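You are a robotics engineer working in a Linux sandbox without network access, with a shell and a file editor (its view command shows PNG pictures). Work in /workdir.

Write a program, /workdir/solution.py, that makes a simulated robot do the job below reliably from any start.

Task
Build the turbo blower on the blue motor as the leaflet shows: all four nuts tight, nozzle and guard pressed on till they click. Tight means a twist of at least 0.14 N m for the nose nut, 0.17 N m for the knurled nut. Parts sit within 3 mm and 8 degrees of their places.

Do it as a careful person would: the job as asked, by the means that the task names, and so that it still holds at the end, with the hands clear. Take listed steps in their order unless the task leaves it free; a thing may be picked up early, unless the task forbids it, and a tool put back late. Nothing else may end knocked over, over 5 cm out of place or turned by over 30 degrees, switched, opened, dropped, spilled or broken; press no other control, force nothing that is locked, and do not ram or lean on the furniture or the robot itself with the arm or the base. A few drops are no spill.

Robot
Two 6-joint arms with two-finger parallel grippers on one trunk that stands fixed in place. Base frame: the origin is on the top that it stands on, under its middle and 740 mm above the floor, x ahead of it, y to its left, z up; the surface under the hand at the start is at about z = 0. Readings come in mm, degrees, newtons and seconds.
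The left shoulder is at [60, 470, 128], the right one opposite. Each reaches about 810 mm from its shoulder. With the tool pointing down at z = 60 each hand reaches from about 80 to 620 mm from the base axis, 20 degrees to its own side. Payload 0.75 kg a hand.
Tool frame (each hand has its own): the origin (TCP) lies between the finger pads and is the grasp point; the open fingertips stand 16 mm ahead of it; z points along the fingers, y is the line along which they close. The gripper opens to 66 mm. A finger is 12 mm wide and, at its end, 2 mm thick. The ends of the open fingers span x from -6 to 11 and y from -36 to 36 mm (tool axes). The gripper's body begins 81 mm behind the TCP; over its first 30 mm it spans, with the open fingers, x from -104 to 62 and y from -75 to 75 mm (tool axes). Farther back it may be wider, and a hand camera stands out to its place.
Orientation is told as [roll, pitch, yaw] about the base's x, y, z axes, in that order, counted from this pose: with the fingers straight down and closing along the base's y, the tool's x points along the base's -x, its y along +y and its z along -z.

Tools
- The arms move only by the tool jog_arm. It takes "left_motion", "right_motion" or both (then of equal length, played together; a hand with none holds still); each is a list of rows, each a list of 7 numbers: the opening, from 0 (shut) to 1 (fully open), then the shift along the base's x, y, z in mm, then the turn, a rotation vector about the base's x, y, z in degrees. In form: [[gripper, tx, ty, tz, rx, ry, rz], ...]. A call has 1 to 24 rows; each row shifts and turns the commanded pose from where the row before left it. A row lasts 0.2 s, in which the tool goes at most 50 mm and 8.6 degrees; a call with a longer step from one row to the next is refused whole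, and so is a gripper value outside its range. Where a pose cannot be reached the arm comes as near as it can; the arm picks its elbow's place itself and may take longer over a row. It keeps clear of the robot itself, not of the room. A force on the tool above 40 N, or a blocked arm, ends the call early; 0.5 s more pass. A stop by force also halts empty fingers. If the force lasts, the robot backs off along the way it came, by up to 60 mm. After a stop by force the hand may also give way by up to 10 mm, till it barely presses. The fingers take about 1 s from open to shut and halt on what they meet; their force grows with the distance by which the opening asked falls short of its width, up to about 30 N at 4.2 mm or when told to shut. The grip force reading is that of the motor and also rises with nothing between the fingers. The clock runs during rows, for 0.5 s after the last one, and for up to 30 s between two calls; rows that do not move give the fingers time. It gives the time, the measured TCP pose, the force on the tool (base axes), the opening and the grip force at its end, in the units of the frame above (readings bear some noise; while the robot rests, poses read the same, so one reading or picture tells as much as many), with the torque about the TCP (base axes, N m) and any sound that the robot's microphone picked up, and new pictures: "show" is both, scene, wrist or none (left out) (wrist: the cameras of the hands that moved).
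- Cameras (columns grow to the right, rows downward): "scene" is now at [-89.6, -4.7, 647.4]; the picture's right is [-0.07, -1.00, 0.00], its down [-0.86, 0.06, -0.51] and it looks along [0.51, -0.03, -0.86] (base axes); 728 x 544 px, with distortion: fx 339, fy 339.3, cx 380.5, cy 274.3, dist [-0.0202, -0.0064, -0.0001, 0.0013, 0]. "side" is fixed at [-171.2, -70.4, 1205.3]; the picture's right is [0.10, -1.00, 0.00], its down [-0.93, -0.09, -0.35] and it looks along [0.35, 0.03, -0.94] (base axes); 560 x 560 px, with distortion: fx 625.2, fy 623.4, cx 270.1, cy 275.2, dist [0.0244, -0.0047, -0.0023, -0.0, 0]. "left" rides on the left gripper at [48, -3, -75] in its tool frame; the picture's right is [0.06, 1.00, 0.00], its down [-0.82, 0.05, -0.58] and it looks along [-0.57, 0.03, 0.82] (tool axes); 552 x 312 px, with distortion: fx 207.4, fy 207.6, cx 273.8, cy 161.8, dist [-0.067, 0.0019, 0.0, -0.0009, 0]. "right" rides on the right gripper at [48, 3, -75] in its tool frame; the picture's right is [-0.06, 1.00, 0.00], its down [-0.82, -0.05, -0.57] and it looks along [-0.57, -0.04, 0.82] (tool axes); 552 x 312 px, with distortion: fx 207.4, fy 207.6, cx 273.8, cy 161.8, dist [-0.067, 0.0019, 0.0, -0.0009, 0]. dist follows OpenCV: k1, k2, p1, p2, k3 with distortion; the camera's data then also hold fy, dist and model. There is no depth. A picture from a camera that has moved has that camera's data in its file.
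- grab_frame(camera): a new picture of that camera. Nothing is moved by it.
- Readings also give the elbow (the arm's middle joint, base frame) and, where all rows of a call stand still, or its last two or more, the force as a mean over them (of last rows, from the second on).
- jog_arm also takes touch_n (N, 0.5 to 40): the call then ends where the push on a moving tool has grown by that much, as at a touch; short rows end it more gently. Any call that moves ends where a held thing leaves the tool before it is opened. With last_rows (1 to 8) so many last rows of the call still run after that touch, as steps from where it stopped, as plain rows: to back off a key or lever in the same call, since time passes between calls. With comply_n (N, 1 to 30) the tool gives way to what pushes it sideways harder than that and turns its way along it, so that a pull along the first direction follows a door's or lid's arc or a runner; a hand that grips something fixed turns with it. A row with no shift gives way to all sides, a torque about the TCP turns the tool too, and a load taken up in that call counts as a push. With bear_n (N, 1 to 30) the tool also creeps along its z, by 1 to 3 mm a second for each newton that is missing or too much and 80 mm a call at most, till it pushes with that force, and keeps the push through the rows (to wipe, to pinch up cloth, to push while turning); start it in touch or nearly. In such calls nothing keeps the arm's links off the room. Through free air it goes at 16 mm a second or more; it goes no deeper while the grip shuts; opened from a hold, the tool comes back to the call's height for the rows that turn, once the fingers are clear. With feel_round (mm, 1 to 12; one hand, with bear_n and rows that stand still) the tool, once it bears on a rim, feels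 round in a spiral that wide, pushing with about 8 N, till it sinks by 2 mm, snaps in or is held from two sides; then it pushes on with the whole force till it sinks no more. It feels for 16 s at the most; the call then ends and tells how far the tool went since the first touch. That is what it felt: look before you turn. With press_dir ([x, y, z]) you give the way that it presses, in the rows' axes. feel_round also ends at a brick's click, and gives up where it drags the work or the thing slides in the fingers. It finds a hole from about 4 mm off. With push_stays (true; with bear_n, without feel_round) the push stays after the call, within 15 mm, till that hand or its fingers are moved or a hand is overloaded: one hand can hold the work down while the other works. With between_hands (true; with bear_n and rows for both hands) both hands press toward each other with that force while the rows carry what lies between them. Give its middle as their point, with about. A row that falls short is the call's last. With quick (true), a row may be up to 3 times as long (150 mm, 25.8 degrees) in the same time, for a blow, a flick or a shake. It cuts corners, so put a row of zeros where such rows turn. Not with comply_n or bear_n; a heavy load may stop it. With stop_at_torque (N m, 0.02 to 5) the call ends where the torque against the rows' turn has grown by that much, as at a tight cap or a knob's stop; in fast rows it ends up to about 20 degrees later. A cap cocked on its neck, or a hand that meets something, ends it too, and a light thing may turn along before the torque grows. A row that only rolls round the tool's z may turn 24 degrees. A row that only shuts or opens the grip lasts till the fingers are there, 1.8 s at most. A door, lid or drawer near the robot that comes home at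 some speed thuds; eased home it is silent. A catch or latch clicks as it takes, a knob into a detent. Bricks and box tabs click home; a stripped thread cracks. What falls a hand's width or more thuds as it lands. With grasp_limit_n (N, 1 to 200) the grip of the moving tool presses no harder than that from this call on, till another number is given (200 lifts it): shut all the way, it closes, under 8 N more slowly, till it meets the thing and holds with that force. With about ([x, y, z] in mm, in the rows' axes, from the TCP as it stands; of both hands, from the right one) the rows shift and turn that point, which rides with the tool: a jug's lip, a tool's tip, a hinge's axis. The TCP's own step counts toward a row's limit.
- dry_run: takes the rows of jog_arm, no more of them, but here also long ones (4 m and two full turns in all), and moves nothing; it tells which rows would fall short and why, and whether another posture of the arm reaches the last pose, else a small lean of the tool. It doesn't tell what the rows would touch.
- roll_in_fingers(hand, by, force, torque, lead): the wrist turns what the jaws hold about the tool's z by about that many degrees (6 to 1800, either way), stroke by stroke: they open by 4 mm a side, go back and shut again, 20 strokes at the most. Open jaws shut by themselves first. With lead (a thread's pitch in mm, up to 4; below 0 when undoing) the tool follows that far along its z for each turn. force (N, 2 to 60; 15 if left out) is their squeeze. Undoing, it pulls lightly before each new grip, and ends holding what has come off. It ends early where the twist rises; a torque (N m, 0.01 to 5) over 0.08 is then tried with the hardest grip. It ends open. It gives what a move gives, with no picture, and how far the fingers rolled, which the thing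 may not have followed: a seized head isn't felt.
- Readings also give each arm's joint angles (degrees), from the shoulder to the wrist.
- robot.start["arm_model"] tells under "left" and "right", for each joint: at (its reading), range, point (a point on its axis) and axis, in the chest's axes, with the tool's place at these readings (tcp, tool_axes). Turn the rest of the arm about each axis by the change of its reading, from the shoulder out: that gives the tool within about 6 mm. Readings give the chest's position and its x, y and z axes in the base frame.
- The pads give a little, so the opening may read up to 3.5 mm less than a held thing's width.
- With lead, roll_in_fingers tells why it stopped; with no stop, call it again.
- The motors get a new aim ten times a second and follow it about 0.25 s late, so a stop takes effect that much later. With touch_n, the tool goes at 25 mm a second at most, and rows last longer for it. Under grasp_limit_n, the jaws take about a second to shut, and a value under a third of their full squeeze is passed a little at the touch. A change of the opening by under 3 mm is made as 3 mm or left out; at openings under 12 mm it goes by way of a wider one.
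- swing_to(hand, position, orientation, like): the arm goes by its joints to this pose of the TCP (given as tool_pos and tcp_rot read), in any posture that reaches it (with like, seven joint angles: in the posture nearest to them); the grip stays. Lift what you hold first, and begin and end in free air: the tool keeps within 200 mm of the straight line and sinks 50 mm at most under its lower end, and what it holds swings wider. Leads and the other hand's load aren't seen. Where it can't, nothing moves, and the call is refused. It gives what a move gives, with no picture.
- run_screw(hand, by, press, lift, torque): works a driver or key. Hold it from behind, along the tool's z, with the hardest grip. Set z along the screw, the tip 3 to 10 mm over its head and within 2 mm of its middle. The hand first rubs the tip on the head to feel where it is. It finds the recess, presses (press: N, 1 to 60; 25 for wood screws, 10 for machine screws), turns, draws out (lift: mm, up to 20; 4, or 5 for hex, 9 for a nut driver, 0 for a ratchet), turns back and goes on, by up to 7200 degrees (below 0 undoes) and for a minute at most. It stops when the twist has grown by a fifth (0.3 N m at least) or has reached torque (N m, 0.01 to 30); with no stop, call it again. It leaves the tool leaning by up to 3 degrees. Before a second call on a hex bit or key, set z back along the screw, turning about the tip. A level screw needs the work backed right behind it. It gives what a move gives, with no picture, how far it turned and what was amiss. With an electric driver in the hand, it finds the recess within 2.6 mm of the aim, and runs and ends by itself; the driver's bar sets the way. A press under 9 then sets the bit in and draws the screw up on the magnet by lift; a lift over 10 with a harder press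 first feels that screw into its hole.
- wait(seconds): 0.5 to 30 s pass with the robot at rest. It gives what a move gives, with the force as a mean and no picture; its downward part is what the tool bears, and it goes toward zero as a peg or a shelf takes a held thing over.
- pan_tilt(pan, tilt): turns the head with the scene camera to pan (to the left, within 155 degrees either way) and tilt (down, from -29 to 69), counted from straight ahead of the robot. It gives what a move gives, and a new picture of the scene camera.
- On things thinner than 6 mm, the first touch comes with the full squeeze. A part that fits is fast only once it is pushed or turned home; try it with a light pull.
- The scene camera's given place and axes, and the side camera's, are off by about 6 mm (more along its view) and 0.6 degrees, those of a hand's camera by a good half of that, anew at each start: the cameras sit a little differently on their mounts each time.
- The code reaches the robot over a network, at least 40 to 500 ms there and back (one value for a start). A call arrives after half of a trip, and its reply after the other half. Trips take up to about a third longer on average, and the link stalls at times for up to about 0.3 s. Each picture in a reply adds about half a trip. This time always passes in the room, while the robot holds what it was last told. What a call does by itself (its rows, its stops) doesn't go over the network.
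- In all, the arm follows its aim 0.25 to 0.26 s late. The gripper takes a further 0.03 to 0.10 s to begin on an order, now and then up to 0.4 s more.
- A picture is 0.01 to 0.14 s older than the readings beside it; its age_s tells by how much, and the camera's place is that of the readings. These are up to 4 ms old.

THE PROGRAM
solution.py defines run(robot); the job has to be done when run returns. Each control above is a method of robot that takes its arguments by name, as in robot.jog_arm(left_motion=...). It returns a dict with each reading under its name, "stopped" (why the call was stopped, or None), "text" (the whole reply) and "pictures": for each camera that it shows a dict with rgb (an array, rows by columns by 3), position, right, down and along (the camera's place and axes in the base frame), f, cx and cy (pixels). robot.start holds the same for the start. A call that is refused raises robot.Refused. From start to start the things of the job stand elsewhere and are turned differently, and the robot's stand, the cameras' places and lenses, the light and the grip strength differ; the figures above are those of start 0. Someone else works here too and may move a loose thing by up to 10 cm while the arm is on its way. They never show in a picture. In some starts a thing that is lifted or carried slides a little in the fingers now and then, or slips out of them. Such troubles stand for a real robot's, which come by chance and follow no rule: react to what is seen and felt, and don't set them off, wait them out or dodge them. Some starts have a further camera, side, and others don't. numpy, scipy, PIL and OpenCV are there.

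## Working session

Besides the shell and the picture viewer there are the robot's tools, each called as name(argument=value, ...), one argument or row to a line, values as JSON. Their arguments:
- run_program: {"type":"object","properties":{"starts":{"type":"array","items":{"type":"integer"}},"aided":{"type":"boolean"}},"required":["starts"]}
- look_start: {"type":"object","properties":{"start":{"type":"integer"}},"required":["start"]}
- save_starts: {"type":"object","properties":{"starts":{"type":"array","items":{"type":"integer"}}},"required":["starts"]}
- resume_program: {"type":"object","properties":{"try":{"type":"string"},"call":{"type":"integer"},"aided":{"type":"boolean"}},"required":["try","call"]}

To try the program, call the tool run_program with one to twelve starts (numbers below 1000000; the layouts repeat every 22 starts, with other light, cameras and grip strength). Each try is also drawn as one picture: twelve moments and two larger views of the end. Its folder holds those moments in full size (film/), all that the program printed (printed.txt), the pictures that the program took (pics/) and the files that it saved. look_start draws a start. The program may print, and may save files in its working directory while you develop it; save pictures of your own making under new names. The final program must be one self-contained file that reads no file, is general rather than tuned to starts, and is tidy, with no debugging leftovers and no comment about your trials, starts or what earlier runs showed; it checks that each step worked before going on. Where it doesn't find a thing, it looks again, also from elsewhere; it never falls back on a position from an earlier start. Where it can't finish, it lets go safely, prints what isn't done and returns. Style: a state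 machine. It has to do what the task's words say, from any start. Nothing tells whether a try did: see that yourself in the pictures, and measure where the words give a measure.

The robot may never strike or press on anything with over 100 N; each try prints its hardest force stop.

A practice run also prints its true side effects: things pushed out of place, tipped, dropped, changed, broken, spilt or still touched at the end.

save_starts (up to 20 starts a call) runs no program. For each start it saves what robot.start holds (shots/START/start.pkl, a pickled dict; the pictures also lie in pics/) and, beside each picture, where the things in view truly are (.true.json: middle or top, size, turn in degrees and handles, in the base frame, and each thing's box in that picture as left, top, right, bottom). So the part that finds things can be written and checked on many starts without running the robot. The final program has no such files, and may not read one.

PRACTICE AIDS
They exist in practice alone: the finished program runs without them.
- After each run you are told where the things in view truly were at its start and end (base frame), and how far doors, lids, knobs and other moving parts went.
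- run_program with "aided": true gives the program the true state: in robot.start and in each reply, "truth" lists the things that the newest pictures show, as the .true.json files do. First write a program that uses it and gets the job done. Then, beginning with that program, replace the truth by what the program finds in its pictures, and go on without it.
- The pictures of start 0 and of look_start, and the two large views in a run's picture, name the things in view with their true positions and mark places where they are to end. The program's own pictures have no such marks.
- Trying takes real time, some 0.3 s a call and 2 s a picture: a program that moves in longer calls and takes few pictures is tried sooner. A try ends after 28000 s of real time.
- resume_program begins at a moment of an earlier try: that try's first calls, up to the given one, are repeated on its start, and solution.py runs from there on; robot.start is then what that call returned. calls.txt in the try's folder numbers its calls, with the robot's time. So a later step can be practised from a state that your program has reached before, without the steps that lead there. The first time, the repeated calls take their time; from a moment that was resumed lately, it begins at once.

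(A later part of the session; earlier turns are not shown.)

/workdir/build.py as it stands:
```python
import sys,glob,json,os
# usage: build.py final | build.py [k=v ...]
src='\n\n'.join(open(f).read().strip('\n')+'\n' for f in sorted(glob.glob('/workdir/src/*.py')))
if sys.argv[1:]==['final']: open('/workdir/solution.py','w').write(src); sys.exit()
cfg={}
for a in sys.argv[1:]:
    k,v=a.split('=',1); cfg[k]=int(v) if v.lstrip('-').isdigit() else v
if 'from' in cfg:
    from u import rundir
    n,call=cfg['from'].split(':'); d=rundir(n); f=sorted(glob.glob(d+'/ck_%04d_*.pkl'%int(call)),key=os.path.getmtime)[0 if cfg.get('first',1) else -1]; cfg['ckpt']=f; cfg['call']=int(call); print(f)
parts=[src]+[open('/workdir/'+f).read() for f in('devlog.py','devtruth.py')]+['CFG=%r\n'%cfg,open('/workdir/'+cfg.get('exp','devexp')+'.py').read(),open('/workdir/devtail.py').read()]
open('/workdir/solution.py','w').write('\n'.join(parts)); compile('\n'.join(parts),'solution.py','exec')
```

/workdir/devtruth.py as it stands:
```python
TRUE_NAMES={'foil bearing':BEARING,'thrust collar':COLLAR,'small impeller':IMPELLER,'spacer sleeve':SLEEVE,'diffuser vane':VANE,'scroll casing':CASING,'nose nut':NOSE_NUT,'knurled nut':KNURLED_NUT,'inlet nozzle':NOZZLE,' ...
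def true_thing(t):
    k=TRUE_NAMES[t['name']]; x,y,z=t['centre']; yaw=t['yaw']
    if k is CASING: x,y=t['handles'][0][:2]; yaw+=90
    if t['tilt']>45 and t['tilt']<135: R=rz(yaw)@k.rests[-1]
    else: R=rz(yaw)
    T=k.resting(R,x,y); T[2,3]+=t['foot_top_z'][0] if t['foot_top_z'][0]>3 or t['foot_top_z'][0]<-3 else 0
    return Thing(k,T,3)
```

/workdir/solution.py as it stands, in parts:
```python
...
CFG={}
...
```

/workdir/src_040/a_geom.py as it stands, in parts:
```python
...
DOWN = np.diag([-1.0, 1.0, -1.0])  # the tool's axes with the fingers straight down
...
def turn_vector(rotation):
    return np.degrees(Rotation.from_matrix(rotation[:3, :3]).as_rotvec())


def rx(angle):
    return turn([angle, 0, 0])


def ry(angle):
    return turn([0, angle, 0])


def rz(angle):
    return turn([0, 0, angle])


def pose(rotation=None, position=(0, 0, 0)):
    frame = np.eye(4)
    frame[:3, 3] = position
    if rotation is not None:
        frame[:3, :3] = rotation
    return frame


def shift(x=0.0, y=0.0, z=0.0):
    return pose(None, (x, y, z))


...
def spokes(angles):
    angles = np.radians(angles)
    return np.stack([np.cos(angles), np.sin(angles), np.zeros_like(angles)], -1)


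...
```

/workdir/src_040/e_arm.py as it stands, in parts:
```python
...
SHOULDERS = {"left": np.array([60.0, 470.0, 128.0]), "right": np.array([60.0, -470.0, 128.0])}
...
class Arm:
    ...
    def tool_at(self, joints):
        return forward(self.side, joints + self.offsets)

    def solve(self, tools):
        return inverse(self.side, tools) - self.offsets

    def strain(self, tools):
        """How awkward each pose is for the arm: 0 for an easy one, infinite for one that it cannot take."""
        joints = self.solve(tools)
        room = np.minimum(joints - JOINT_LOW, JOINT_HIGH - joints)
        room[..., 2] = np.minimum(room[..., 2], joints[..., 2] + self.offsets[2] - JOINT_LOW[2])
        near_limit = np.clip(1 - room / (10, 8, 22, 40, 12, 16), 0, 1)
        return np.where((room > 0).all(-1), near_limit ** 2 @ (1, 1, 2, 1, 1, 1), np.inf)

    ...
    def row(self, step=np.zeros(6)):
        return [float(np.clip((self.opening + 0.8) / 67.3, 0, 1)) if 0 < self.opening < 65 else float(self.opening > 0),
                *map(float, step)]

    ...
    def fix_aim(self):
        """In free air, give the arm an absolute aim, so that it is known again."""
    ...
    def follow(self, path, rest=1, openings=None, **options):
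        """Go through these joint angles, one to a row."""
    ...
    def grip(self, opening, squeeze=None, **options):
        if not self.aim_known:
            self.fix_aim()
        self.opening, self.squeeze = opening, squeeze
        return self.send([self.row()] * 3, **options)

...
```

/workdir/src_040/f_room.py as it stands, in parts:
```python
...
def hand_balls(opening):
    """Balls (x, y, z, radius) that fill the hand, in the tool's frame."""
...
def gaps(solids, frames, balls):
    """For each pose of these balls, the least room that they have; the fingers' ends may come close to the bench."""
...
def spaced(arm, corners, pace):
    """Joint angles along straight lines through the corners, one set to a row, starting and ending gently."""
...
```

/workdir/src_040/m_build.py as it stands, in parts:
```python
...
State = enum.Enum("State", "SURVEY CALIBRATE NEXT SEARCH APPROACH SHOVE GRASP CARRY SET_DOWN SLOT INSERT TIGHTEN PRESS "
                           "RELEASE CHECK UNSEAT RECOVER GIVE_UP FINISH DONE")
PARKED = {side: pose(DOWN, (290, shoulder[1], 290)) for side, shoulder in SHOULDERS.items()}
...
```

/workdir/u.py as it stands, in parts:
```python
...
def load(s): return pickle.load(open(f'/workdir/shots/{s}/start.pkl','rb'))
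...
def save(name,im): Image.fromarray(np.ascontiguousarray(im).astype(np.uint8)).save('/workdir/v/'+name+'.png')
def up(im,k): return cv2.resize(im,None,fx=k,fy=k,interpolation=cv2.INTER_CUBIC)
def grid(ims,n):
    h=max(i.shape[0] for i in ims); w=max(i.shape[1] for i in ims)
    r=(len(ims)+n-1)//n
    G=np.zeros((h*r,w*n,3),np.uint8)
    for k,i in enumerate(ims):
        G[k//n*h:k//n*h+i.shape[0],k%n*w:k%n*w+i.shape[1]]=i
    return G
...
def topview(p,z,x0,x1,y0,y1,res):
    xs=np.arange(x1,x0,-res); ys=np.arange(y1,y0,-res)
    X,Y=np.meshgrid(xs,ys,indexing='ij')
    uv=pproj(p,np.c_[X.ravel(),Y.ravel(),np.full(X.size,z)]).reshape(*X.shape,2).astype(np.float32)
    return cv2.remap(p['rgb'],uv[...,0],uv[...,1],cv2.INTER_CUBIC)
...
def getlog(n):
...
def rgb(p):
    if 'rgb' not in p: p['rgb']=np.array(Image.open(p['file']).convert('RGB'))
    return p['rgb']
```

```bash
cd /workdir && cat src/f_room.py && cat u.py ck.py | head -80 && cat devlog.py | head -50
```

```text
# ---------------------------------------------------------------- the room and the ways through it

def solid(points):
    """The upright cylinder or box round these points: x, y, the way of a side, half sides, radius, bottom, top."""
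    flat = points[:, :2].astype(np.float32)
    middle, sides, angle = cv2.minAreaRect(flat)
    centre, radius = cv2.minEnclosingCircle(flat)
    heights = points[:, 2].min(), points[:, 2].max()
    if np.pi * radius ** 2 < sides[0] * sides[1]:
        return [*centre, 1, 0, 0, 0, radius, *heights]
    return [*middle, *spokes(angle)[:2], sides[0] / 2, sides[1] / 2, 0, *heights]


def distances(solids, points):
    """From each point to each solid; negative inside."""
    x, y, cos, sin, half_x, half_y, radius, bottom, top = solids.T.astype(np.float32)
    points = points.astype(np.float32)[..., None]
    dx, dy = points[..., 0, :] - x, points[..., 1, :] - y
    a, b = np.abs(dx * cos + dy * sin) - half_x, np.abs(dy * cos - dx * sin) - half_y
    flat = np.hypot(np.maximum(a, 0), np.maximum(b, 0)) + np.minimum(np.maximum(a, b), 0) - radius
    rise = np.maximum(bottom - points[..., 2, :], points[..., 2, :] - top)
    return np.hypot(np.maximum(flat, 0), np.maximum(rise, 0)) + np.minimum(np.maximum(flat, rise), 0)


def hand_balls(opening):
    """Balls (x, y, z, radius) that fill the hand, in the tool's frame."""
    finger = [((0, 3.5, 7), 1.2, 14.5, 1.6), ((-2, 3, 8), 3.3, 8, 2.7), ((-3.5, 7), 5.8, 0, 4.4), ((-6, 7), 8.5, -10, 6.3),
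              ((-11, 7), 12, -22, 8.5), ((-16, 9), 15.5, -36, 10), ((-19, 0, 17), 17, -50, 11.5), ((-12, 8), 17, -64, 12)]
    balls = [(x, side * (opening / 2 + y), z, radius) for xs, y, z, radius in finger for x in xs for side in (-1, 1)]
    balls += [(x, y, -87, 17) for x in (-13, 13) for y in (-62, -41, -20, 0, 20, 41, 62)]
    balls += [(48, 0, -79, 12), (33, 0, -82, 6), (-88, -10, -110, 25), (-88, 10, -110, 25), (-50, 0, -118, 14),
              (0, 0, -120, 35), (0, 0, -160, 38), (0, 0, -200, 38)]
    return np.array(balls, float)


def load_balls(kind, hold):
    """Points all over a held part, as balls without a radius."""
    points = np.concatenate([np.concatenate([hull, hull[::2] - (hull[::2] - hull.mean(0)) * (0.55, 0.55, 0)])
                             for hull in kind.hulls])
    return np.c_[carry(hold, points), np.zeros(len(points))]


def placed(frames, balls):
    return np.einsum("...ij,nj->...ni", frames[..., :3, :3], balls[:, :3]) + frames[..., None, :3, 3]


def gaps(solids, frames, balls):
    """For each pose of these balls, the least room that they have; the fingers' ends may come close to the bench."""
    centres = placed(frames, balls)
    gap = (centres[..., 2] - balls[:, 3] + 7 * (balls[:, 3] < 5)).min(-1)
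    if centres.size and len(solids):
        low, high = centres.reshape(-1, 3).min(0), centres.reshape(-1, 3).max(0)
        near = solids[distances(solids, (low + high) / 2) < norm(high - low) / 2 + 50]
        if len(near):
            gap = np.minimum(gap, (distances(near, centres).min(-1) - balls[:, 3]).min(-1))
    return gap


TRUNK_HULLS = [drum(34, z, z + 100) - (0.2 * z + 10, 0, 0) for z in range(0, 700, 100)]
ROBOT_HULLS = [drum(56, 0, 30), *TRUNK_HULLS[:2]] + [
    hull + (*shoulder[:2], 0) for shoulder in SHOULDERS.values()
    for hull in (drum(110, 0, 22), drum(68, 0, 170), block((-200, 0), (-62, 62), (0, 80)))]
MOTOR_HULLS = [drum(PLATE_RADIUS + 0.5, -13, 0), drum(64, -PLATE_HEIGHT, -13),
               block((-86, 86), (-86, 86), (-PLATE_HEIGHT, 12 - PLATE_HEIGHT))]
SPIKE_HULLS = [drum(4, 0, SHAFT_TOP)] + [carry(stud, drum(4.5, 0, STUD_TOP)) for stud in STUDS]


RACK_HULL = block((-23, 23), (-126, 126), (0, 10))
LEAFLET_HULL = np.concatenate([block((x,), (-214, 214), (z,)) for x, z in ((0, 0), (134, 270), (196, 0))])
LEAFLET_STAIRS = [block((134 * low / 270, 196), (-214, 214), (0, low + 30)) for low in range(0, 270, 30)]


class Room:
    """What is known to stand on the bench."""

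    def __init__(self):
        self.motor = self.rack = self.leaflet = None
        self.loose, self.built = [], []

    def screens(self):
        """What hides the bench and has no loose part in front of it."""
        return ([carry(self.motor, MOTOR_HULLS[0]), carry(self.leaflet, LEAFLET_HULL)]
                + [hull for thing in self.built for hull in thing.hulls])

    def fixtures(self):
        return ROBOT_HULLS + [carry(self.motor, hull) for hull in MOTOR_HULLS + SPIKE_HULLS] + [carry(self.rack, RACK_HULL)]

    def solids(self, without=None):
        hulls = self.fixtures() + TRUNK_HULLS[2:] + [carry(self.leaflet, hull) for hull in LEAFLET_STAIRS]
        hulls += self.all_hulls(without)
        if without and without.level:
            hulls[len(ROBOT_HULLS)] -= 7 * UP  # the fingers' ends may come close to the plate for a part that lies on it
        return np.array([solid(hull) for hull in hulls])

    def all_hulls(self, without=None):
        return [hull for thing in self.loose + self.built if thing is not without for hull in thing.hulls]


def sight_gaps(solids, points, eyes):
    """How widely the lines of sight from points to eyes pass the solids."""
    ways = eyes - points
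    lengths = np.minimum(np.array([12, 26, 42, 60, 80, 105, 135]), norm(ways)[..., None])
    return distances(solids, points[..., None, :] + unit(ways)[..., None, :] * lengths[..., None]).min((-1, -2))


class Blocked(Exception):
    """There is no way to do what was planned."""


def raised(arm, joints, level, aside=(0, 0)):
    """The same posture with the tool at this level or above, drawn in if the arm would be stretched."""
    tool = arm.tool_at(joints)
    if tool[2, 3] >= level and not any(aside):
        return joints
    tool = shift(*aside, max(level - tool[2, 3], 0)) @ tool
    wrist = tool[:3, 3] - HAND * tool[:3, 2] - SHOULDERS[arm.side]
    excess = norm(wrist[:2]) - np.sqrt(max(595 ** 2 - wrist[2] ** 2, 1))
    return np.clip(arm.solve(shift(*-max(excess, 0) * unit(wrist[:2])) @ tool), JOINT_LOW, JOINT_HIGH)


def spaced(arm, corners, pace):
    """Joint angles along straight lines through the corners, one set to a row, starting and ending gently."""
    fine = np.concatenate([np.linspace(a, b, 24) for a, b in zip(corners, corners[1:])])
    tools = arm.tool_at(fine)
    turns = np.degrees(Rotation.from_matrix(tools[1:, :3, :3] @ np.swapaxes(tools[:-1, :3, :3], 1, 2)).magnitude())
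    steps = np.maximum(norm(np.diff(tools[:, :3, 3], axis=0)), np.maximum(5.4 * turns, 4 * np.abs(np.diff(fine, axis=0)).max(1)))
    way = np.r_[0, np.cumsum(steps + 1e-6)]
    marks = [0.0]
    while marks[-1] < way[-1]:
        marks.append(marks[-1] + min(pace, 14 + 0.8 * marks[-1], 8 + 0.4 * (way[-1] - marks[-1])))
    return np.stack([np.interp(np.array(marks) * way[-1] / marks[-1], way, angles) for angles in fine.T], 1)


def ways(arm, start, goal):
    """The corners of ways between two postures: up, across and down at rising levels, and then roundabout ones."""
    for level in (0, 70, 110, 150, 190, 230, 270, 320):
        yield [start, raised(arm, start, level), raised(arm, goal, level), goal]
    random = np.random.default_rng(0)
    for spread in np.linspace(25, 90, 50):
        level, aside = random.uniform(160, 320), random.normal(0, spread, (2, 2)) * random.choice((0, 1, 1), (2, 1))
        yield [start, raised(arm, start, level, aside[0]), raised(arm, goal, level, aside[1]), goal]


def route(arm, solids, goal, balls, margin, pace):
    """The first way to these joint angles that keeps the margin, or near its ends as much of it as there is."""
    best, most = None, -np.inf
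    for number, corners in enumerate(ways(arm, arm.goal - arm.trim, goal)):
        elbow, wrist, tools = chain(arm.side, spaced(arm, corners, 12) + arm.offsets)
        forearm = elbow + (wrist - elbow) * np.linspace(0.1, 0.9, 5)[:, None, None]
        gap = np.minimum(gaps(solids, tools, balls), distances(solids, forearm).min((0, 2)) - 36)
        from_ends = [norm(tools[:, :3, 3] - tools[end, :3, 3]) for end in (0, -1)]
        needed = np.minimum(margin, np.minimum(gap[0] + 0.1 * from_ends[0], gap[-1] + 0.1 * from_ends[1]) - 3)
        spare = (gap - needed).min()
        if spare > most and (spare >= 0 or gap.min() > min(gap[0], gap[-1], 6) - 2):
            best, most = corners, spare
        if most >= (0 if number < 7 else -5):
            break
    if best is None:
        raise Blocked("no clear way for the %s arm" % arm.side)
    return spaced(arm, best, pace)[1:]
import pickle, json, numpy as np, cv2, glob, os
from PIL import Image
def load(s): return pickle.load(open(f'/workdir/shots/{s}/start.pkl','rb'))
def truth(s):
    T={}
    for f in glob.glob(f'/workdir/shots/{s}/pics/*.true.json'):
        for t in json.load(open(f))['things']:
            T[(t['name'],tuple(t['centre']))]=t
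    return list(T.values())
def save(name,im): Image.fromarray(np.ascontiguousarray(im).astype(np.uint8)).save('/workdir/v/'+name+'.png')
def up(im,k): return cv2.resize(im,None,fx=k,fy=k,interpolation=cv2.INTER_CUBIC)
def grid(ims,n):
    h=max(i.shape[0] for i in ims); w=max(i.shape[1] for i in ims)
    r=(len(ims)+n-1)//n
    G=np.zeros((h*r,w*n,3),np.uint8)
    for k,i in enumerate(ims):
        G[k//n*h:k//n*h+i.shape[0],k%n*w:k%n*w+i.shape[1]]=i
    return G
def cam_K(p): return np.array([[p['f'],0,p['cx']],[0,p['fy'],p['cy']],[0,0,1.]])
def cam_R(p): return np.array([p['right'],p['down'],p['along']],float).T
def pproj(p,X):
    X=np.atleast_2d(np.array(X,float)); Y=(X-np.array(p['position']))@cam_R(p)
    return cv2.projectPoints(Y,np.zeros(3),np.zeros(3),cam_K(p),np.array(p['dist'],float))[0][:,0]
def pback(p,uv,z=0):
    n=cv2.undistortPoints(np.array(uv,float).reshape(-1,1,2),cam_K(p),np.array(p['dist'],float))[:,0]
    d=np.c_[n,np.ones(len(n))]@cam_R(p).T; o=np.array(p['position'])
    return o+d*((z-o[2])/d[:,2])[:,None]
def topview(p,z,x0,x1,y0,y1,res):
    xs=np.arange(x1,x0,-res); ys=np.arange(y1,y0,-res)
    X,Y=np.meshgrid(xs,ys,indexing='ij')
    uv=pproj(p,np.c_[X.ravel(),Y.ravel(),np.full(X.size,z)]).reshape(*X.shape,2).astype(np.float32)
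    return cv2.remap(p['rgb'],uv[...,0],uv[...,1],cv2.INTER_CUBIC)
def loadpic(f):
    p=json.load(open(f+'.json')); p['rgb']=np.array(Image.open(f+'.png').convert('RGB')); return p
def rundir(n):
    if isinstance(n,str) and '_' in n:
        a,b=n.split('_'); return sorted(glob.glob(f'/workdir/runs/{int(a):03d}_start{b}')+glob.glob(f'/workdir/runs/{int(a):03d}_start{b}_*'))[0]
    return sorted(glob.glob(f'/workdir/runs/{int(n):03d}_*'))[0]
def getlog(n):
    d=rundir(n); L=[]
    with open(d+'/log.pkl','rb') as f:
        while True:
            try: L.append(pickle.load(f))
            except Exception: break
    for e in L:
        if 'r' in e:
            for p in e['r']['pictures'].values():
                if p['file']: p['file']=d+'/'+p['file']
    return L
def rgb(p):
    if 'rgb' not in p: p['rgb']=np.array(Image.open(p['file']).convert('RGB'))
    return p['rgb']
from dv import *
import dv,pickle,gzip,glob,os
np.set_printoptions(precision=1,suppress=True,linewidth=200)
class _U(pickle.Unpickler):
    def persistent_load(s,p):
        G=vars(dv); return {'g':lambda:G[p[1]],'s':lambda:STEPS[p[1]],'seat':lambda:STEPS[p[1][0]].seats[p[1][1]],'e':lambda:State[p[1]],'r':lambda:None,'none':lambda:None}[p[0]]()
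def load(run,call,state='*'):
    f=sorted(glob.glob(rundir(run)+'/ck_%04d_%s.pkl'%(call,state)),key=os.path.getmtime)[0]
    b=Builder.__new__(Builder); b.__dict__.update(_U(gzip.open(f,'rb')).load()); return b
import pickle as _pk, os as _os, time as _tm, glob as _gl
class Logged:
    def __init__(s,robot):
        s._r=robot; s.Refused=robot.Refused; s._f=open('log.pkl','wb'); s._seen=set(); s.n=0
        s.truth=[]; s.start=robot.start; s._put('start',{},robot.start,0)
    def _put(s,name,kw,r,dt):
        new=sorted(set(_gl.glob('pics/*.png'))-s._seen); s._seen|=set(new)
        if r.get('pictures'): s.truth=r.get('truth',[])
        d=dict(r); P={}
        for c,p in (r.get('pictures') or {}).items():
            f=[x for x in new if x.endswith('_'+c+'.png')]
            P[c]={k:v for k,v in p.items() if k!='rgb'}; P[c]['file']=f[-1] if f else None; p['file']=P[c]['file']
        d['pictures']=P
        _pk.dump(dict(n=s.n,name=name,kw=kw,r=d,dt=dt),s._f); s._f.flush()
    def note(s,tag,**kw):
        _pk.dump(dict(n=s.n,name='note',tag=tag,kw=kw),s._f); s._f.flush()
    def __getattr__(s,name):
        def call(**kw):
            t=_tm.time(); r=getattr(s._r,name)(**kw); s.n+=1; s._put(name,kw,r,_tm.time()-t); return r
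        return call
```

```bash
cd /workdir && cat > oor.py <<'E'
import sys,glob,pickle,re,numpy as np
from u import *
np.set_printoptions(precision=0,suppress=True,linewidth=200)
for d in sorted(glob.glob('runs/0[34][0-9]_start*')):
    try: L=pickle.load(open(d+'/log.pkl','rb'))
    except Exception as e: continue
    for i,e in enumerate(L):
        r=e[2] if isinstance(e,(tuple,list)) else e.get('reply',e)
        t=r.get('text','') if isinstance(r,dict) else ''
        if 'out of reach' in t:
            m=[l for l in t.split('\n') if 'out of reach' in l][0]
            s='left' if 'left' in m else 'right'
            print(d[5:],i,m[:200],np.array(r[s+'_joint angles']),np.array(r[s+'_tool_pos']))
E
python oor.py | cut -c1-330 | tail -30
```

```text
Traceback (most recent call last):
  File "/workdir/oor.py", line 8, in <module>
    r=e[2] if isinstance(e,(tuple,list)) else e.get('reply',e)
                                              ^^^^^
AttributeError: 'str' object has no attribute 'get'
```

```bash
cd /workdir && cat > oor.py <<'E'
import sys,glob,pickle,re,numpy as np
from u import *
np.set_printoptions(precision=0,suppress=True,linewidth=200)
for d in sorted(glob.glob('runs/0[34][0-9]_start*')):
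    n=d[5:].replace('_start','_')
    try: L=getlog(n)
    except Exception as e: continue
    for e in L:
        if 'r' not in e: continue
        r=e['r']; t=r.get('text','')
        if 'out of reach' in t:
            m=[l for l in t.split('\n') if 'out of reach' in l][0]
            s='left' if 'left_motion' in e['kw'] else 'right'
            print(n,e['n'],m[:230],np.array(r[s+'_joint angles']),np.array(r[s+'_tool_pos']))
E
python oor.py | cut -c1-330 | tail -30; python -c "
from u import *
s=load(0)
import json
m=s['arm_model']['left']
print(str(m)[:1500])"
```

```text
033_7 342 left hand out of reach, approached as far as the arm can: row 15 (row 15: the arm would meet the robot's body; short by 4.0 mm and 1.0 degrees) [-22. -13.   0. 142. -13.  75. -96.] [182. 566.  68.]
033_8 304 right hand out of reach, approached as far as the arm can: row 2 (row 2: the arm would meet the robot's body; short by 4.0 mm and 1.0 degrees) [-81. -23.   0. 141.  -5.  77.  72.] [  67. -621.   94.]
040_13 298 right hand out of reach, approached as far as the arm can: row 22 (row 22: the arm would meet the robot's body; short by 16.0 mm and 1.0 degrees) [ 98.  42.   0.  48. -41.  93.  49.] [119.  79. 165.]
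040_18 185 left hand out of reach, approached as far as the arm can: row 2 (row 2: the arm would meet the robot's body; short by 4.0 mm and 0.0 degrees) [ 50. -13.   0. 148.  -8.  65. -16.] [169. 384.  35.]
040_18 240 left hand out of reach, approached as far as the arm can: row 3 (row 3: the arm would meet the robot's body; short by 6.0 mm and 0.0 degrees) [ 49. -14.   0. 148.  -8.  64. -15.] [169. 384.  34.]
040_18 274 left hand out of reach, approached as far as the arm can: row 18 (row 18: the arm would meet the robot's body; short by 1.0 mm and 5.0 degrees) [ 39. -30.   0. 147.  -2.  72.  41.] [170. 390.  84.]
040_18 277 left hand out of reach, approached as far as the arm can: row 10 (row 10: the arm would meet the robot's body; short by 1.0 mm and 7.0 degrees) [ 39. -38.   0. 151.  -2.  69. -10.] [165. 393.  84.]
040_18 284 left hand out of reach, approached as far as the arm can: row 9 (row 9: the arm would meet the robot's body; short by 5.0 mm and 0.0 degrees) [ 76.  -4.   0. 148. -19.  67. -20.] [148. 371.  22.]
040_18 290 left hand out of reach, approached as far as the arm can: row 1 (row 1: the arm would meet the robot's body; short by 11.0 mm and 1.0 degrees) [ 44. -35.   0. 150.  -4.  70. -24.] [166. 386.  84.]
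040_18 294 left hand out of reach, approached as far as the arm can: row 1 (row 1: the arm would meet the robot's body; short by 9.0 mm and 0.0 degrees) [ 44. -35.   0. 150.  -4.  69. -24.] [167. 386.  84.]
040_18 297 left hand out of reach, approached as far as the arm can: row 2 (row 2: the arm would meet the robot's body; short by 3.0 mm and 1.0 degrees) [ 44. -35.   0. 150.  -4.  69. -24.] [167. 386.  83.]
040_18 302 left hand out of reach, approached as far as the arm can: row 10 (row 10: the arm would meet the robot's body; short by 5.0 mm and 0.0 degrees) [ 65. -12.   0. 150. -12.  63. -90.] [147. 374.  26.]
040_18 307 left hand out of reach, approached as far as the arm can: row 18 (row 18: the arm would meet the robot's body; short by 3.0 mm and 0.0 degrees) [ 44. -34.   0. 149.  -4.  70. -24.] [168. 386.  85.]
040_19 212 left hand out of reach, approached as far as the arm can: row 2 (row 2: the arm would meet the robot's body; short by 6.0 mm and 0.0 degrees) [ 45. -23.   0. 153. -10.  55. -44.] [192. 381.  40.]
{'at': [59.58, 11.57, 0.0, 55.57, 0.01, 113.46, 59.57], 'range': [[-175.0, 175.0], [-104.0, 70.0], [0.0, 0.0], [2.0, 178.0], [-175.0, 175.0], [-105.0, 126.0], [-175.0, 175.0]], 'point': [[60.0, 470.0, -48.0], [60.0, 470.0, 0.0], [60.0, 470.0, 0.0], [120.0, 367.8, 282.0], [213.3, 208.9, 359.7], [260.0, 129.4, 398.5], [259.4, 130.4, 293.8]], 'axis': [[0.0, 0.0, -1.0], [0.8623, 0.5064, 0.0], [0.0, 0.0, 0.0], [0.8623, 0.5064, 0.0], [-0.4666, 0.7946, -0.3885], [0.8623, 0.5063, -0.0002], [0.0054, -0.0089, 0.9999]], 'slides': [False, False, False, False, False, False, False], 'tcp': [259.0, 131.2, 198.8], 'tool_axes': [[-1.0, -0.0007, 0.0046], [-0.0006, 1.0, 0.0089], [-0.0046, 0.0089, -1.0]]}
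```

```bash
cd /workdir && cat devtail.py devexp.py exp_noz.py | head -170
```

```text
import pickle, traceback, io, os, time
np.set_printoptions(precision=1,suppress=True,linewidth=200)
_G=globals()
def _named():
    d={}
    for k,v in list(_G.items()):
        if isinstance(v,type) and v.__module__==_G.get('__name__') or isinstance(v,Kind): d[id(v)]=('g',k)
    for i,s in enumerate(STEPS):
        d.setdefault(id(s),('s',i))
        for j,x in enumerate(s.seats): d.setdefault(id(x),('seat',(i,j)))
    for s in State: d[id(s)]=('e',s.name)
    return d
class _P(pickle.Pickler):
    def persistent_id(s,o):
        if o is s.robot: return ('r',0)
        if isinstance(o,np.ndarray) and o.ndim==3 and o.size>1e5: return ('none',0)
        return s.names.get(id(o))
class _U(pickle.Unpickler):
    def persistent_load(s,p):
        return {'g':lambda:_G[p[1]],'s':lambda:STEPS[p[1]],'seat':lambda:STEPS[p[1][0]].seats[p[1][1]],'e':lambda:State[p[1]],'r':lambda:s.robot,'none':lambda:None}[p[0]]()
def dump_state(b,f):
    import gzip
    with gzip.open(f,'wb',1) as h: p=_P(h); p.robot=b.robot; p.names=_named(); p.dump({k:v for k,v in b.__dict__.items() if not callable(v) or k=='robot'})
def load_state(b,f):
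    import gzip
    with gzip.open(f,'rb') as h: u=_U(h); u.robot=b.robot; b.__dict__.update(u.load())
LOG=None
_view_init=View.__init__
def _vi(s,p): _view_init(s,p); s.pic={k:v for k,v in p.items() if k!='rgb'}
View.__init__=_vi
def _true(kind,at,gate=60):
    T=[x for x in LOG.truth if TRUE_NAMES.get(x['name']) is kind and norm(np.array(x['centre'][:2])-at[:2])<gate]
    if not T: return ''
    x=min(T,key=lambda x:norm(np.array(x['centre'])-at)); return 'TRUE c%s z%s yaw %.0f tilt %.0f'%(np.array(x['centre']),np.array(x['foot_top_z']),x['yaw'],x['tilt'])
_depth=[0]
def _logged_fit(name):
    f=_G[name]
    def g(view,*a,**k):
        _depth[0]+=1
        try: r=f(view,*a,**k)
        finally: _depth[0]-=1
        if _depth[0] or not LOG: return r
        if name=='examine': kind,fit=r; ref=a[1].pose
        else: kind,fit=a[0],r; ref=view.tool@a[1] if name=='in_hand' else a[1]
        LOG.note('fit',fn=name,kind=kind.name,pic=view.pic,cam=view.pose,tool=getattr(view,'tool',None),pose=fit.pose,share=fit.share,count=fit.count,ref=ref,covered=np.packbits(view.covered),truth=LOG.truth,both=[(x.pose,x.share) for x in getattr(fit,'both',())])
        both=getattr(fit,'both',None); mid=carry(fit.pose,kind.middle)
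        print('   %s %s share %.2f n %d seen %.2f'%(name,kind.name,fit.share,fit.count,fit.seen),untwist(inv(ref)@fit.pose),'near %.2f far %.2f %s'%(both[0].share,both[1].share,untwist(inv(ref)@both[1].pose)) if both else '','at',mid,_true(kind,mid))
        return r
    _G[name]=g
for _n in ('sharpen','in_hand','examine','on_motor'): _logged_fit(_n)
_stock=take_stock
def take_stock(room,view,level=0.0):
    before=list(room.loose); r=_stock(room,view,level); sh=lambda t:'%s%s%s'%(t.kind.name.split()[-1],'' if t.upright else '~',t.middle[:2].round().astype(int))
    d=['+'+sh(t) for t in room.loose if t not in before]+['-'+sh(t) for t in before if t not in room.loose]
    if d: print('   stock',view.pic.get('file'),*d)
    return r
_send=Arm.send
def _s(arm,rows,look=False,**o):
    try: return _send(arm,rows,look,**o)
    finally:
        b=BUILDER; extra=''
        if b.hold is not None and b.arm is arm and b.choice is not None and b.state.name not in('GRASP',): extra='rel %s'%untwist(inv(b.choice.part)@arm.tool@b.hold)
        elif b.state.name=='GRASP': extra='rel %s'%untwist(inv(b.choice.tool)@arm.tool)
        elif b.state.name=='PRESS': extra='tips %s tilt %.0f'%(carry(inv(b.choice.part)@arm.tool,(3.5,0,16)),tilt_of(arm.tool))
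        elif b.state.name=='TIGHTEN': extra='tips %s tw %.2f rolled %.0f'%(carry(inv(b.choice.part)@arm.tool,(1,0,14)),arm.twist,arm.rolled)
        else: extra='at %s'%arm.tool[:3,3].round()
        r=arm.reply
        print('     #%d %s rows %d w %.1f gf %.0f F %s %s %s %s'%(LOG.n,arm.side[0],len(rows),arm.width,r[arm.side+'_grip_force'],np.round(r[arm.side+'_contact_force']),extra,o or '',(r['stopped'] or '').replace('; the commanded pose is now the measured one','')[:150]),r.get('heard') or '',r.get('the %s tool went since the first touch'%arm.side,''))
Arm.send=_s
def run(robot):
    global LOG,BUILDER
    import sys
    out=sys.stdout; sys.stdout=open('trace.txt','w',buffering=1)
    LOG=robot=Logged(robot); b=BUILDER=Dev.__new__(Dev); troubles=[]
    if CFG.get('ckpt'):
        b.robot=robot; load_state(b,CFG['ckpt']); robot.n=CFG['call']
        for a in b.arms: a.read(robot.start)
    else: b.__init__(robot)
    try:
        while b.state is not State.DONE:
            dump_state(b,'ck_%04d_%s.pkl'%(robot.n,b.state.name))
            print('#%d %s %s left %d cpu %.0f'%(robot.n,b.state.name,b.step.kind.name if b.steps else '',len(b.steps),time.process_time()))
            if b.stop(): break
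            n=b.setbacks; b.state=b.one() if hasattr(b,'one') else b.advance()
            if b.setbacks>n: print('!!',b.trouble); troubles.append('#%d %s'%(robot.n,b.trouble[:40]))
    except Exception:
        traceback.print_exc(file=sys.stdout); traceback.print_exc(limit=-2,file=out)
    sys.stdout=out; print('end',b.state.name,'left',len(b.steps),'built',len(b.room.built),'calls',robot.n,troubles[:5],len(troubles))
class Dev(Builder):
    def stop(s): return len(s.steps)<=CFG.get('until',-1) or s.state.name in CFG.get('stop','').split(',')
class Dev(Builder):
    def stop(s): return False
    def one(s):
        arm,step,c=s.arm,s.step,s.choice
        def rel(tag,arm):
            v=arm.look(); f=on_motor(v,NOZZLE,c.part).both[1]; T=[(t['centre'],t['tilt'],t['foot_top_z']) for t in LOG.truth if 'nozzle' in t['name']]
            print('RES',tag,'tip',carry(arm.tool,(3.5,0,16))-c.part[:3,3],'vis',carry(f.pose,NOZZLE.middle)-c.part[:3,3],'%.1f'%tilt_of(f.pose@pose(DOWN)),'%.2f'%f.share,T,s.clicked(),np.round(arm.reply[arm.side+'_contact_force']),arm.width)
        s.leave(); s.release(); rel('let go',arm)
        choice,tip=presser(s.arms,carry(c.part,28*UP)); arm=s.arm=choice.arm; T=choice.tool
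        s.go(arm,shift(z=18)@T,40,margin=12); arm.slide(shift(z=9)@T,6); arm.settle(shift(z=9)@T,tip,1,4); rel('over',arm); arm.slide(shift(z=-3)@T,3); rel('touch',arm)
        for F in (4,8,12,16,20,24,28,32,36,40,48,56):
            try: arm.push(shift(z=(arm.tool-T)[2]@(*tip,1))@T,tip,F); print('RES F',F,np.round(arm.reply[arm.side+'_contact_force']),'dev',inverse(arm.side,arm.aim)-arm.joints)
            except Halted as e: print('RES halted',F,str(e)[10:90]); arm.fix_aim()
            rel('F%d'%F,arm)
            if s.clicked(): break
        return State.DONE
```

```bash
cd /workdir && python -c "
from u import *
s=load(21)
p=s['pictures']['scene']
a=topview(p,10,-200,330,250,700,1.0)
ims=[up(p['rgb'][250:520,0:270],2),a]
for n in (21,18,3):
    s=load(n)
    if 'side' in s['pictures']: ims.append(topview(s['pictures']['side'],10,-200,330,250,700,1.0)); break
L=getlog('40_21')
e=[e for e in L if e['n']==63 and 'r' in e][0]
ims.append(rgb(e['r']['pictures']['left']))
save('a',grid(ims,2))"
```

```text
(no output)
```

View /workdir/v/a.png

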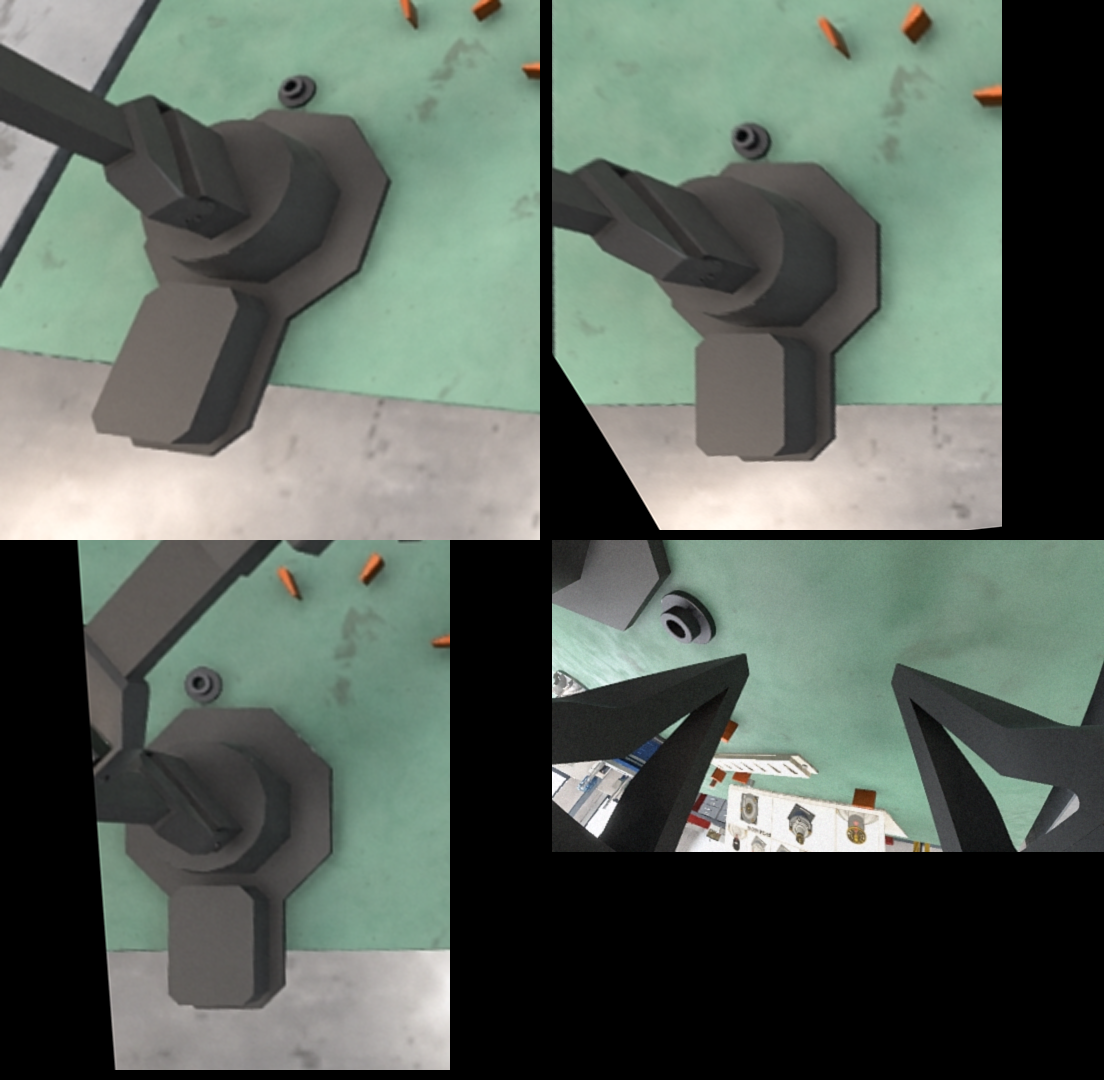

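```bash
cd /workdir && cat > exp_dry.py <<'E'
class Dev(Builder):
    def stop(s): return False
    def one(s):
        import pickle,time
        arm=s.arms[0]; S=SHOULDERS['left']
        for a in s.arms:
            a.fix_aim(); a.follow(spaced(a,[a.joints,a.solve(PARKED[a.side])],40)[1:],rest=2)
        rnd=np.random.default_rng(CFG.get('seed',0)); out=[]
        for k in range(CFG.get('n',3)):
            if k%60==0:
                op=[66,20,35,0][(k//60)%4]; arm.grip(op)
            poses=[]
            yaw=rnd.uniform(-150,150); 
            tries=0
            while len(poses)<12 and tries<200:
                tries+=1
                a=rnd.uniform(-50,50); z=rnd.choice([17,25,40,70,100]); 
                R=rz(a)@ry(rnd.uniform(-35,40))@rx(rnd.uniform(-18,18))@rz(yaw)@DOWN
                far=pose(R,(*(S[:2]+260*spokes(a)[:2]),z)); near=pose(R,(*(S[:2]+100*spokes(a)[:2]),z))
                if np.isfinite(arm.strain(far)): poses+=[far,near,far]
            cur=arm.aim; rows=[]
            for P in poses:
                rows.append(arm.row(np.r_[P[:3,3]-cur[:3,3],turn_vector(P[:3,:3]@cur[:3,:3].T)])); cur=P
            try: r=s.robot.dry_run(left_motion=rows)
            except s.robot.Refused as e: print('refused',e); continue
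            if k<3: print({a:b for a,b in r.items() if a!='pictures'})
            out.append((arm.opening,np.array(poses),r['text']))
        pickle.dump(out,open('dry.pkl','wb'))
        return State.DONE
E
python build.py exp=exp_dry n=3
```

```text
(no output)
```

run_program(
  starts=[21],
  aided=true,
)

```text
start 21: the program ran to its end; ended at 11 s after 8 calls; force stops 0; side effects: none; picture: runs/041_start21/film.png
truly, at the start (base frame, mm): foil bearing middle [452.0, 94.0, 11.0], turned -2.0 degrees; thrust collar middle [186.0, 496.0, 8.0], turned 88.0 degrees; small impeller middle [140.0, 93.0, 23.0], turned 162.0 degrees; spacer sleeve middle [476.0, 237.0, 8.0], turned 124.0 degrees; diffuser vane middle [424.0, 273.0, 12.0], turned 59.0 degrees; diffuser vane middle [505.0, 40.0, 12.0], turned -80.0 degrees; diffuser vane middle [463.0, 506.0, 12.0], turned 79.0 degrees; diffuser vane middle [284.0, 406.0, 12.0], turned 28.0 degrees; diffuser vane middle [226.0, 250.0, 12.0], turned -81.0 degrees; diffuser vane middle [438.0, 169.0, 12.0], turned 170.0 degrees; diffuser vane middle [298.0, 326.0, 12.0], turned -35.0 degrees; scroll casing middle [386.0, -147.0, 35.0], turned -96.0 degrees; nose nut middle [266.0, 216.0, 10.0], turned 53.0 degrees; knurled nut middle [189.0, -16.0, 9.0], turned 62.0 degrees; knurled nut middle [358.0, -337.0, 9.0], turned 31.0 degrees; knurled nut middle [451.0, -285.0, 9.0], turned 86.0 degrees
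truly, at the end (base frame, mm): foil bearing middle [452.0, 94.0, 11.0], turned -2.0 degrees; thrust collar middle [186.0, 496.0, 8.0], turned 88.0 degrees; small impeller middle [140.0, 93.0, 23.0], turned 162.0 degrees; spacer sleeve middle [476.0, 237.0, 8.0], turned 124.0 degrees; diffuser vane middle [424.0, 273.0, 12.0], turned 59.0 degrees; diffuser vane middle [505.0, 40.0, 12.0], turned -80.0 degrees; diffuser vane middle [463.0, 506.0, 12.0], turned 79.0 degrees; diffuser vane middle [284.0, 406.0, 12.0], turned 28.0 degrees; diffuser vane middle [226.0, 250.0, 12.0], turned -81.0 degrees; diffuser vane middle [438.0, 169.0, 12.0], turned 170.0 degrees; diffuser vane middle [298.0, 326.0, 12.0], turned -35.0 degrees; scroll casing middle [386.0, -147.0, 35.0], turned -96.0 degrees; nose nut middle [266.0, 216.0, 10.0], turned 53.0 degrees; knurled nut middle [189.0, -16.0, 9.0], turned 62.0 degrees; knurled nut middle [358.0, -337.0, 9.0], turned 31.0 degrees; knurled nut middle [451.0, -285.0, 9.0], turned 86.0 degrees
end DONE left 18 built 0 calls 8 [] 0
```

```bash
cd /workdir && cut -c1-1500 runs/041_start21/trace.txt | tail -5
```

```text
     #4 r rows 16 w 65.9 gf 0 F [10.  2.  9.] at [ 290. -470.  290.]    
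     #5 l rows 3 w 65.9 gf 0 F [ 7. -2.  5.] at [289. 471. 291.]    
{'stopped': None, 'text': "left hand would fall short: row 2, 3, 5, 6, 8, 9, 11, 12 (row 2: the arm would meet the robot's body; short by 118.0 mm and 0.0 degrees; another posture of the arm reaches the last pose)", 'left hand would fall short': "row 2, 3, 5, 6, 8, 9, 11, 12 (row 2: the arm would meet the robot's body; short by 118.0 mm and 0.0 degrees; another posture of the arm reaches the last pose)", 'truth': [{'name': 'foil bearing', 'centre': [452.0, 94.0, 11.0], 'size': [26.0, 26.0, 22.0], 'yaw': -2.0, 'tilt': 0, 'foot_top_z': [0.0, 22.0]}, {'name': 'thrust collar', 'centre': [186.0, 496.0, 8.0], 'size': [36.0, 36.0, 16.0], 'yaw': 88.0, 'tilt': 0, 'foot_top_z': [0.0, 16.0]}, {'name': 'small impeller', 'centre': [140.0, 93.0, 23.0], 'size': [72.0, 72.0, 45.0], 'yaw': 162.0, 'tilt': 0, 'foot_top_z': [0.0, 45.0], 'handles': [[140.0, 93.0, 39.0]]}, {'name': 'spacer sleeve', 'centre': [476.0, 237.0, 8.0], 'size': [16.0, 16.0, 15.0], 'yaw': 124.0, 'tilt': 0, 'foot_top_z': [0.0, 15.0]}, {'name': 'diffuser vane', 'centre': [424.0, 273.0, 12.0], 'size': [30.0, 9.0, 24.0], 'yaw': 59.0, 'tilt': 0, 'foot_top_z': [0.0, 24.0]}, {'name': 'diffuser vane', 'centre': [505.0, 40.0, 12.0], 'size': [30.0, 9.0, 24.0], 'yaw': -80.0, 'tilt': 0, 'foot_top_z': [0.0, 24.0]}, {'name': 'diffuser vane', 'centre': [463.0, 506.0, 12.0], 'size': [30.0, 9.0, 24.0], 'yaw': 79.0, 'tilt': 0, 'foot_top_z': [0.0, 24.0]}, {'name': 'diffuser vane', 'centre': [284.0, 406.0, 12.0], 'size': [30.0, 9.0, 24.0], 'y
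{'stopped': None, 'text': "left hand would fall short: row 2, 3, 4, 5, 6, 7, 8, 9, 11, 12 (row 2: the arm would meet the robot's body; short by 113.0 mm and 0.0 degrees; another posture of the arm reaches the last pose)", 'left hand would fall short': "row 2, 3, 4, 5, 6, 7, 8, 9, 11, 12 (row 2: the arm would meet the robot's body; short by 113.0 mm and 0.0 degrees; another posture of the arm reaches the last pose)", 'truth': [{'name': 'foil bearing', 'centre': [452.0, 94.0, 11.0], 'size': [26.0, 26.0, 22.0], 'yaw': -2.0, 'tilt': 0, 'foot_top_z': [0.0, 22.0]}, {'name': 'thrust collar', 'centre': [186.0, 496.0, 8.0], 'size': [36.0, 36.0, 16.0], 'yaw': 88.0, 'tilt': 0, 'foot_top_z': [0.0, 16.0]}, {'name': 'small impeller', 'centre': [140.0, 93.0, 23.0], 'size': [72.0, 72.0, 45.0], 'yaw': 162.0, 'tilt': 0, 'foot_top_z': [0.0, 45.0], 'handles': [[140.0, 93.0, 39.0]]}, {'name': 'spacer sleeve', 'centre': [476.0, 237.0, 8.0], 'size': [16.0, 16.0, 15.0], 'yaw': 124.0, 'tilt': 0, 'foot_top_z': [0.0, 15.0]}, {'name': 'diffuser vane', 'centre': [424.0, 273.0, 12.0], 'size': [30.0, 9.0, 24.0], 'yaw': 59.0, 'tilt': 0, 'foot_top_z': [0.0, 24.0]}, {'name': 'diffuser vane', 'centre': [505.0, 40.0, 12.0], 'size': [30.0, 9.0, 24.0], 'yaw': -80.0, 'tilt': 0, 'foot_top_z': [0.0, 24.0]}, {'name': 'diffuser vane', 'centre': [463.0, 506.0, 12.0], 'size': [30.0, 9.0, 24.0], 'yaw': 79.0, 'tilt': 0, 'foot_top_z': [0.0, 24.0]}, {'name': 'diffuser vane', 'centre': [284.0, 406.0, 12.0], 'size': [30.0, 9.
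{'stopped': None, 'text': "left hand would fall short: row 5, 6, 8, 9, 11, 12 (row 5: the arm would meet the robot's body; short by 79.0 mm and 0.0 degrees; another posture of the arm reaches the last pose)", 'left hand would fall short': "row 5, 6, 8, 9, 11, 12 (row 5: the arm would meet the robot's body; short by 79.0 mm and 0.0 degrees; another posture of the arm reaches the last pose)", 'truth': [{'name': 'foil bearing', 'centre': [452.0, 94.0, 11.0], 'size': [26.0, 26.0, 22.0], 'yaw': -2.0, 'tilt': 0, 'foot_top_z': [0.0, 22.0]}, {'name': 'thrust collar', 'centre': [186.0, 496.0, 8.0], 'size': [36.0, 36.0, 16.0], 'yaw': 88.0, 'tilt': 0, 'foot_top_z': [0.0, 16.0]}, {'name': 'small impeller', 'centre': [140.0, 93.0, 23.0], 'size': [72.0, 72.0, 45.0], 'yaw': 162.0, 'tilt': 0, 'foot_top_z': [0.0, 45.0], 'handles': [[140.0, 93.0, 39.0]]}, {'name': 'spacer sleeve', 'centre': [476.0, 237.0, 8.0], 'size': [16.0, 16.0, 15.0], 'yaw': 124.0, 'tilt': 0, 'foot_top_z': [0.0, 15.0]}, {'name': 'diffuser vane', 'centre': [424.0, 273.0, 12.0], 'size': [30.0, 9.0, 24.0], 'yaw': 59.0, 'tilt': 0, 'foot_top_z': [0.0, 24.0]}, {'name': 'diffuser vane', 'centre': [505.0, 40.0, 12.0], 'size': [30.0, 9.0, 24.0], 'yaw': -80.0, 'tilt': 0, 'foot_top_z': [0.0, 24.0]}, {'name': 'diffuser vane', 'centre': [463.0, 506.0, 12.0], 'size': [30.0, 9.0, 24.0], 'yaw': 79.0, 'tilt': 0, 'foot_top_z': [0.0, 24.0]}, {'name': 'diffuser vane', 'centre': [284.0, 406.0, 12.0], 'size': [30.0, 9.0, 24.0], 'yaw': 28.0, 'ti
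```

```bash
cd /workdir && cat > exp_dry.py <<'E'
class Dev(Builder):
    def stop(s): return False
    def one(s):
        import pickle,time,re
        arm=s.arms[0]; S=SHOULDERS['left']
        for a in s.arms:
            a.fix_aim(); a.follow(spaced(a,[a.joints,a.solve(PARKED[a.side])],40)[1:],rest=2)
        rnd=np.random.default_rng(int(abs(s.robot.start['left_tool_pos'][0]*10))); out=[]
        for k in range(CFG.get('n',3)):
            if k%100==0:
                op=[66,20,35,0][(k//100)%4]; arm.grip(op)
            trunk=k%4==3
            while True:
                yaw=rnd.uniform(-180,180); z=rnd.choice([17,17,25,40,70,100,150])
                if trunk:
                    R=ry(rnd.uniform(-35,35))@rx(rnd.uniform(-40,20))@rz(yaw)@DOWN
                    p=np.array([rnd.uniform(170,230),rnd.uniform(-150,120),z]); d=np.array([-1,0,0.])
                else:
                    a=rnd.uniform(-95,70); R=rz(a)@ry(rnd.uniform(-25,45))@rx(rnd.uniform(-25,25))@rz(yaw)@DOWN
                    p=np.array((*(S[:2]+270*spokes(a)[:2]),z)); d=-spokes(a)
                far=pose(R,p)
                if np.isfinite(arm.strain(far)) and gaps([],far,hand_balls(66))>0: break
            j=np.linspace(arm.joints,arm.solve(far),5)[1:]
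            poses=list(arm.tool_at(j))+[shift(*d*8*i)@far for i in range(1,21)]
            cur=arm.aim; rows=[]
            for P in poses:
                rows.append(arm.row(np.r_[P[:3,3]-cur[:3,3],turn_vector(P[:3,:3]@cur[:3,:3].T)])); cur=P
            try: r=s.robot._r.dry_run(left_motion=rows)
            except s.robot.Refused as e: print('refused',e); continue
            out.append((arm.opening,trunk,np.array(poses),r['text']))
        pickle.dump(out,open('dry.pkl','wb'))
        return State.DONE
E
python build.py exp=exp_dry n=800
```

```text
(no output)
```

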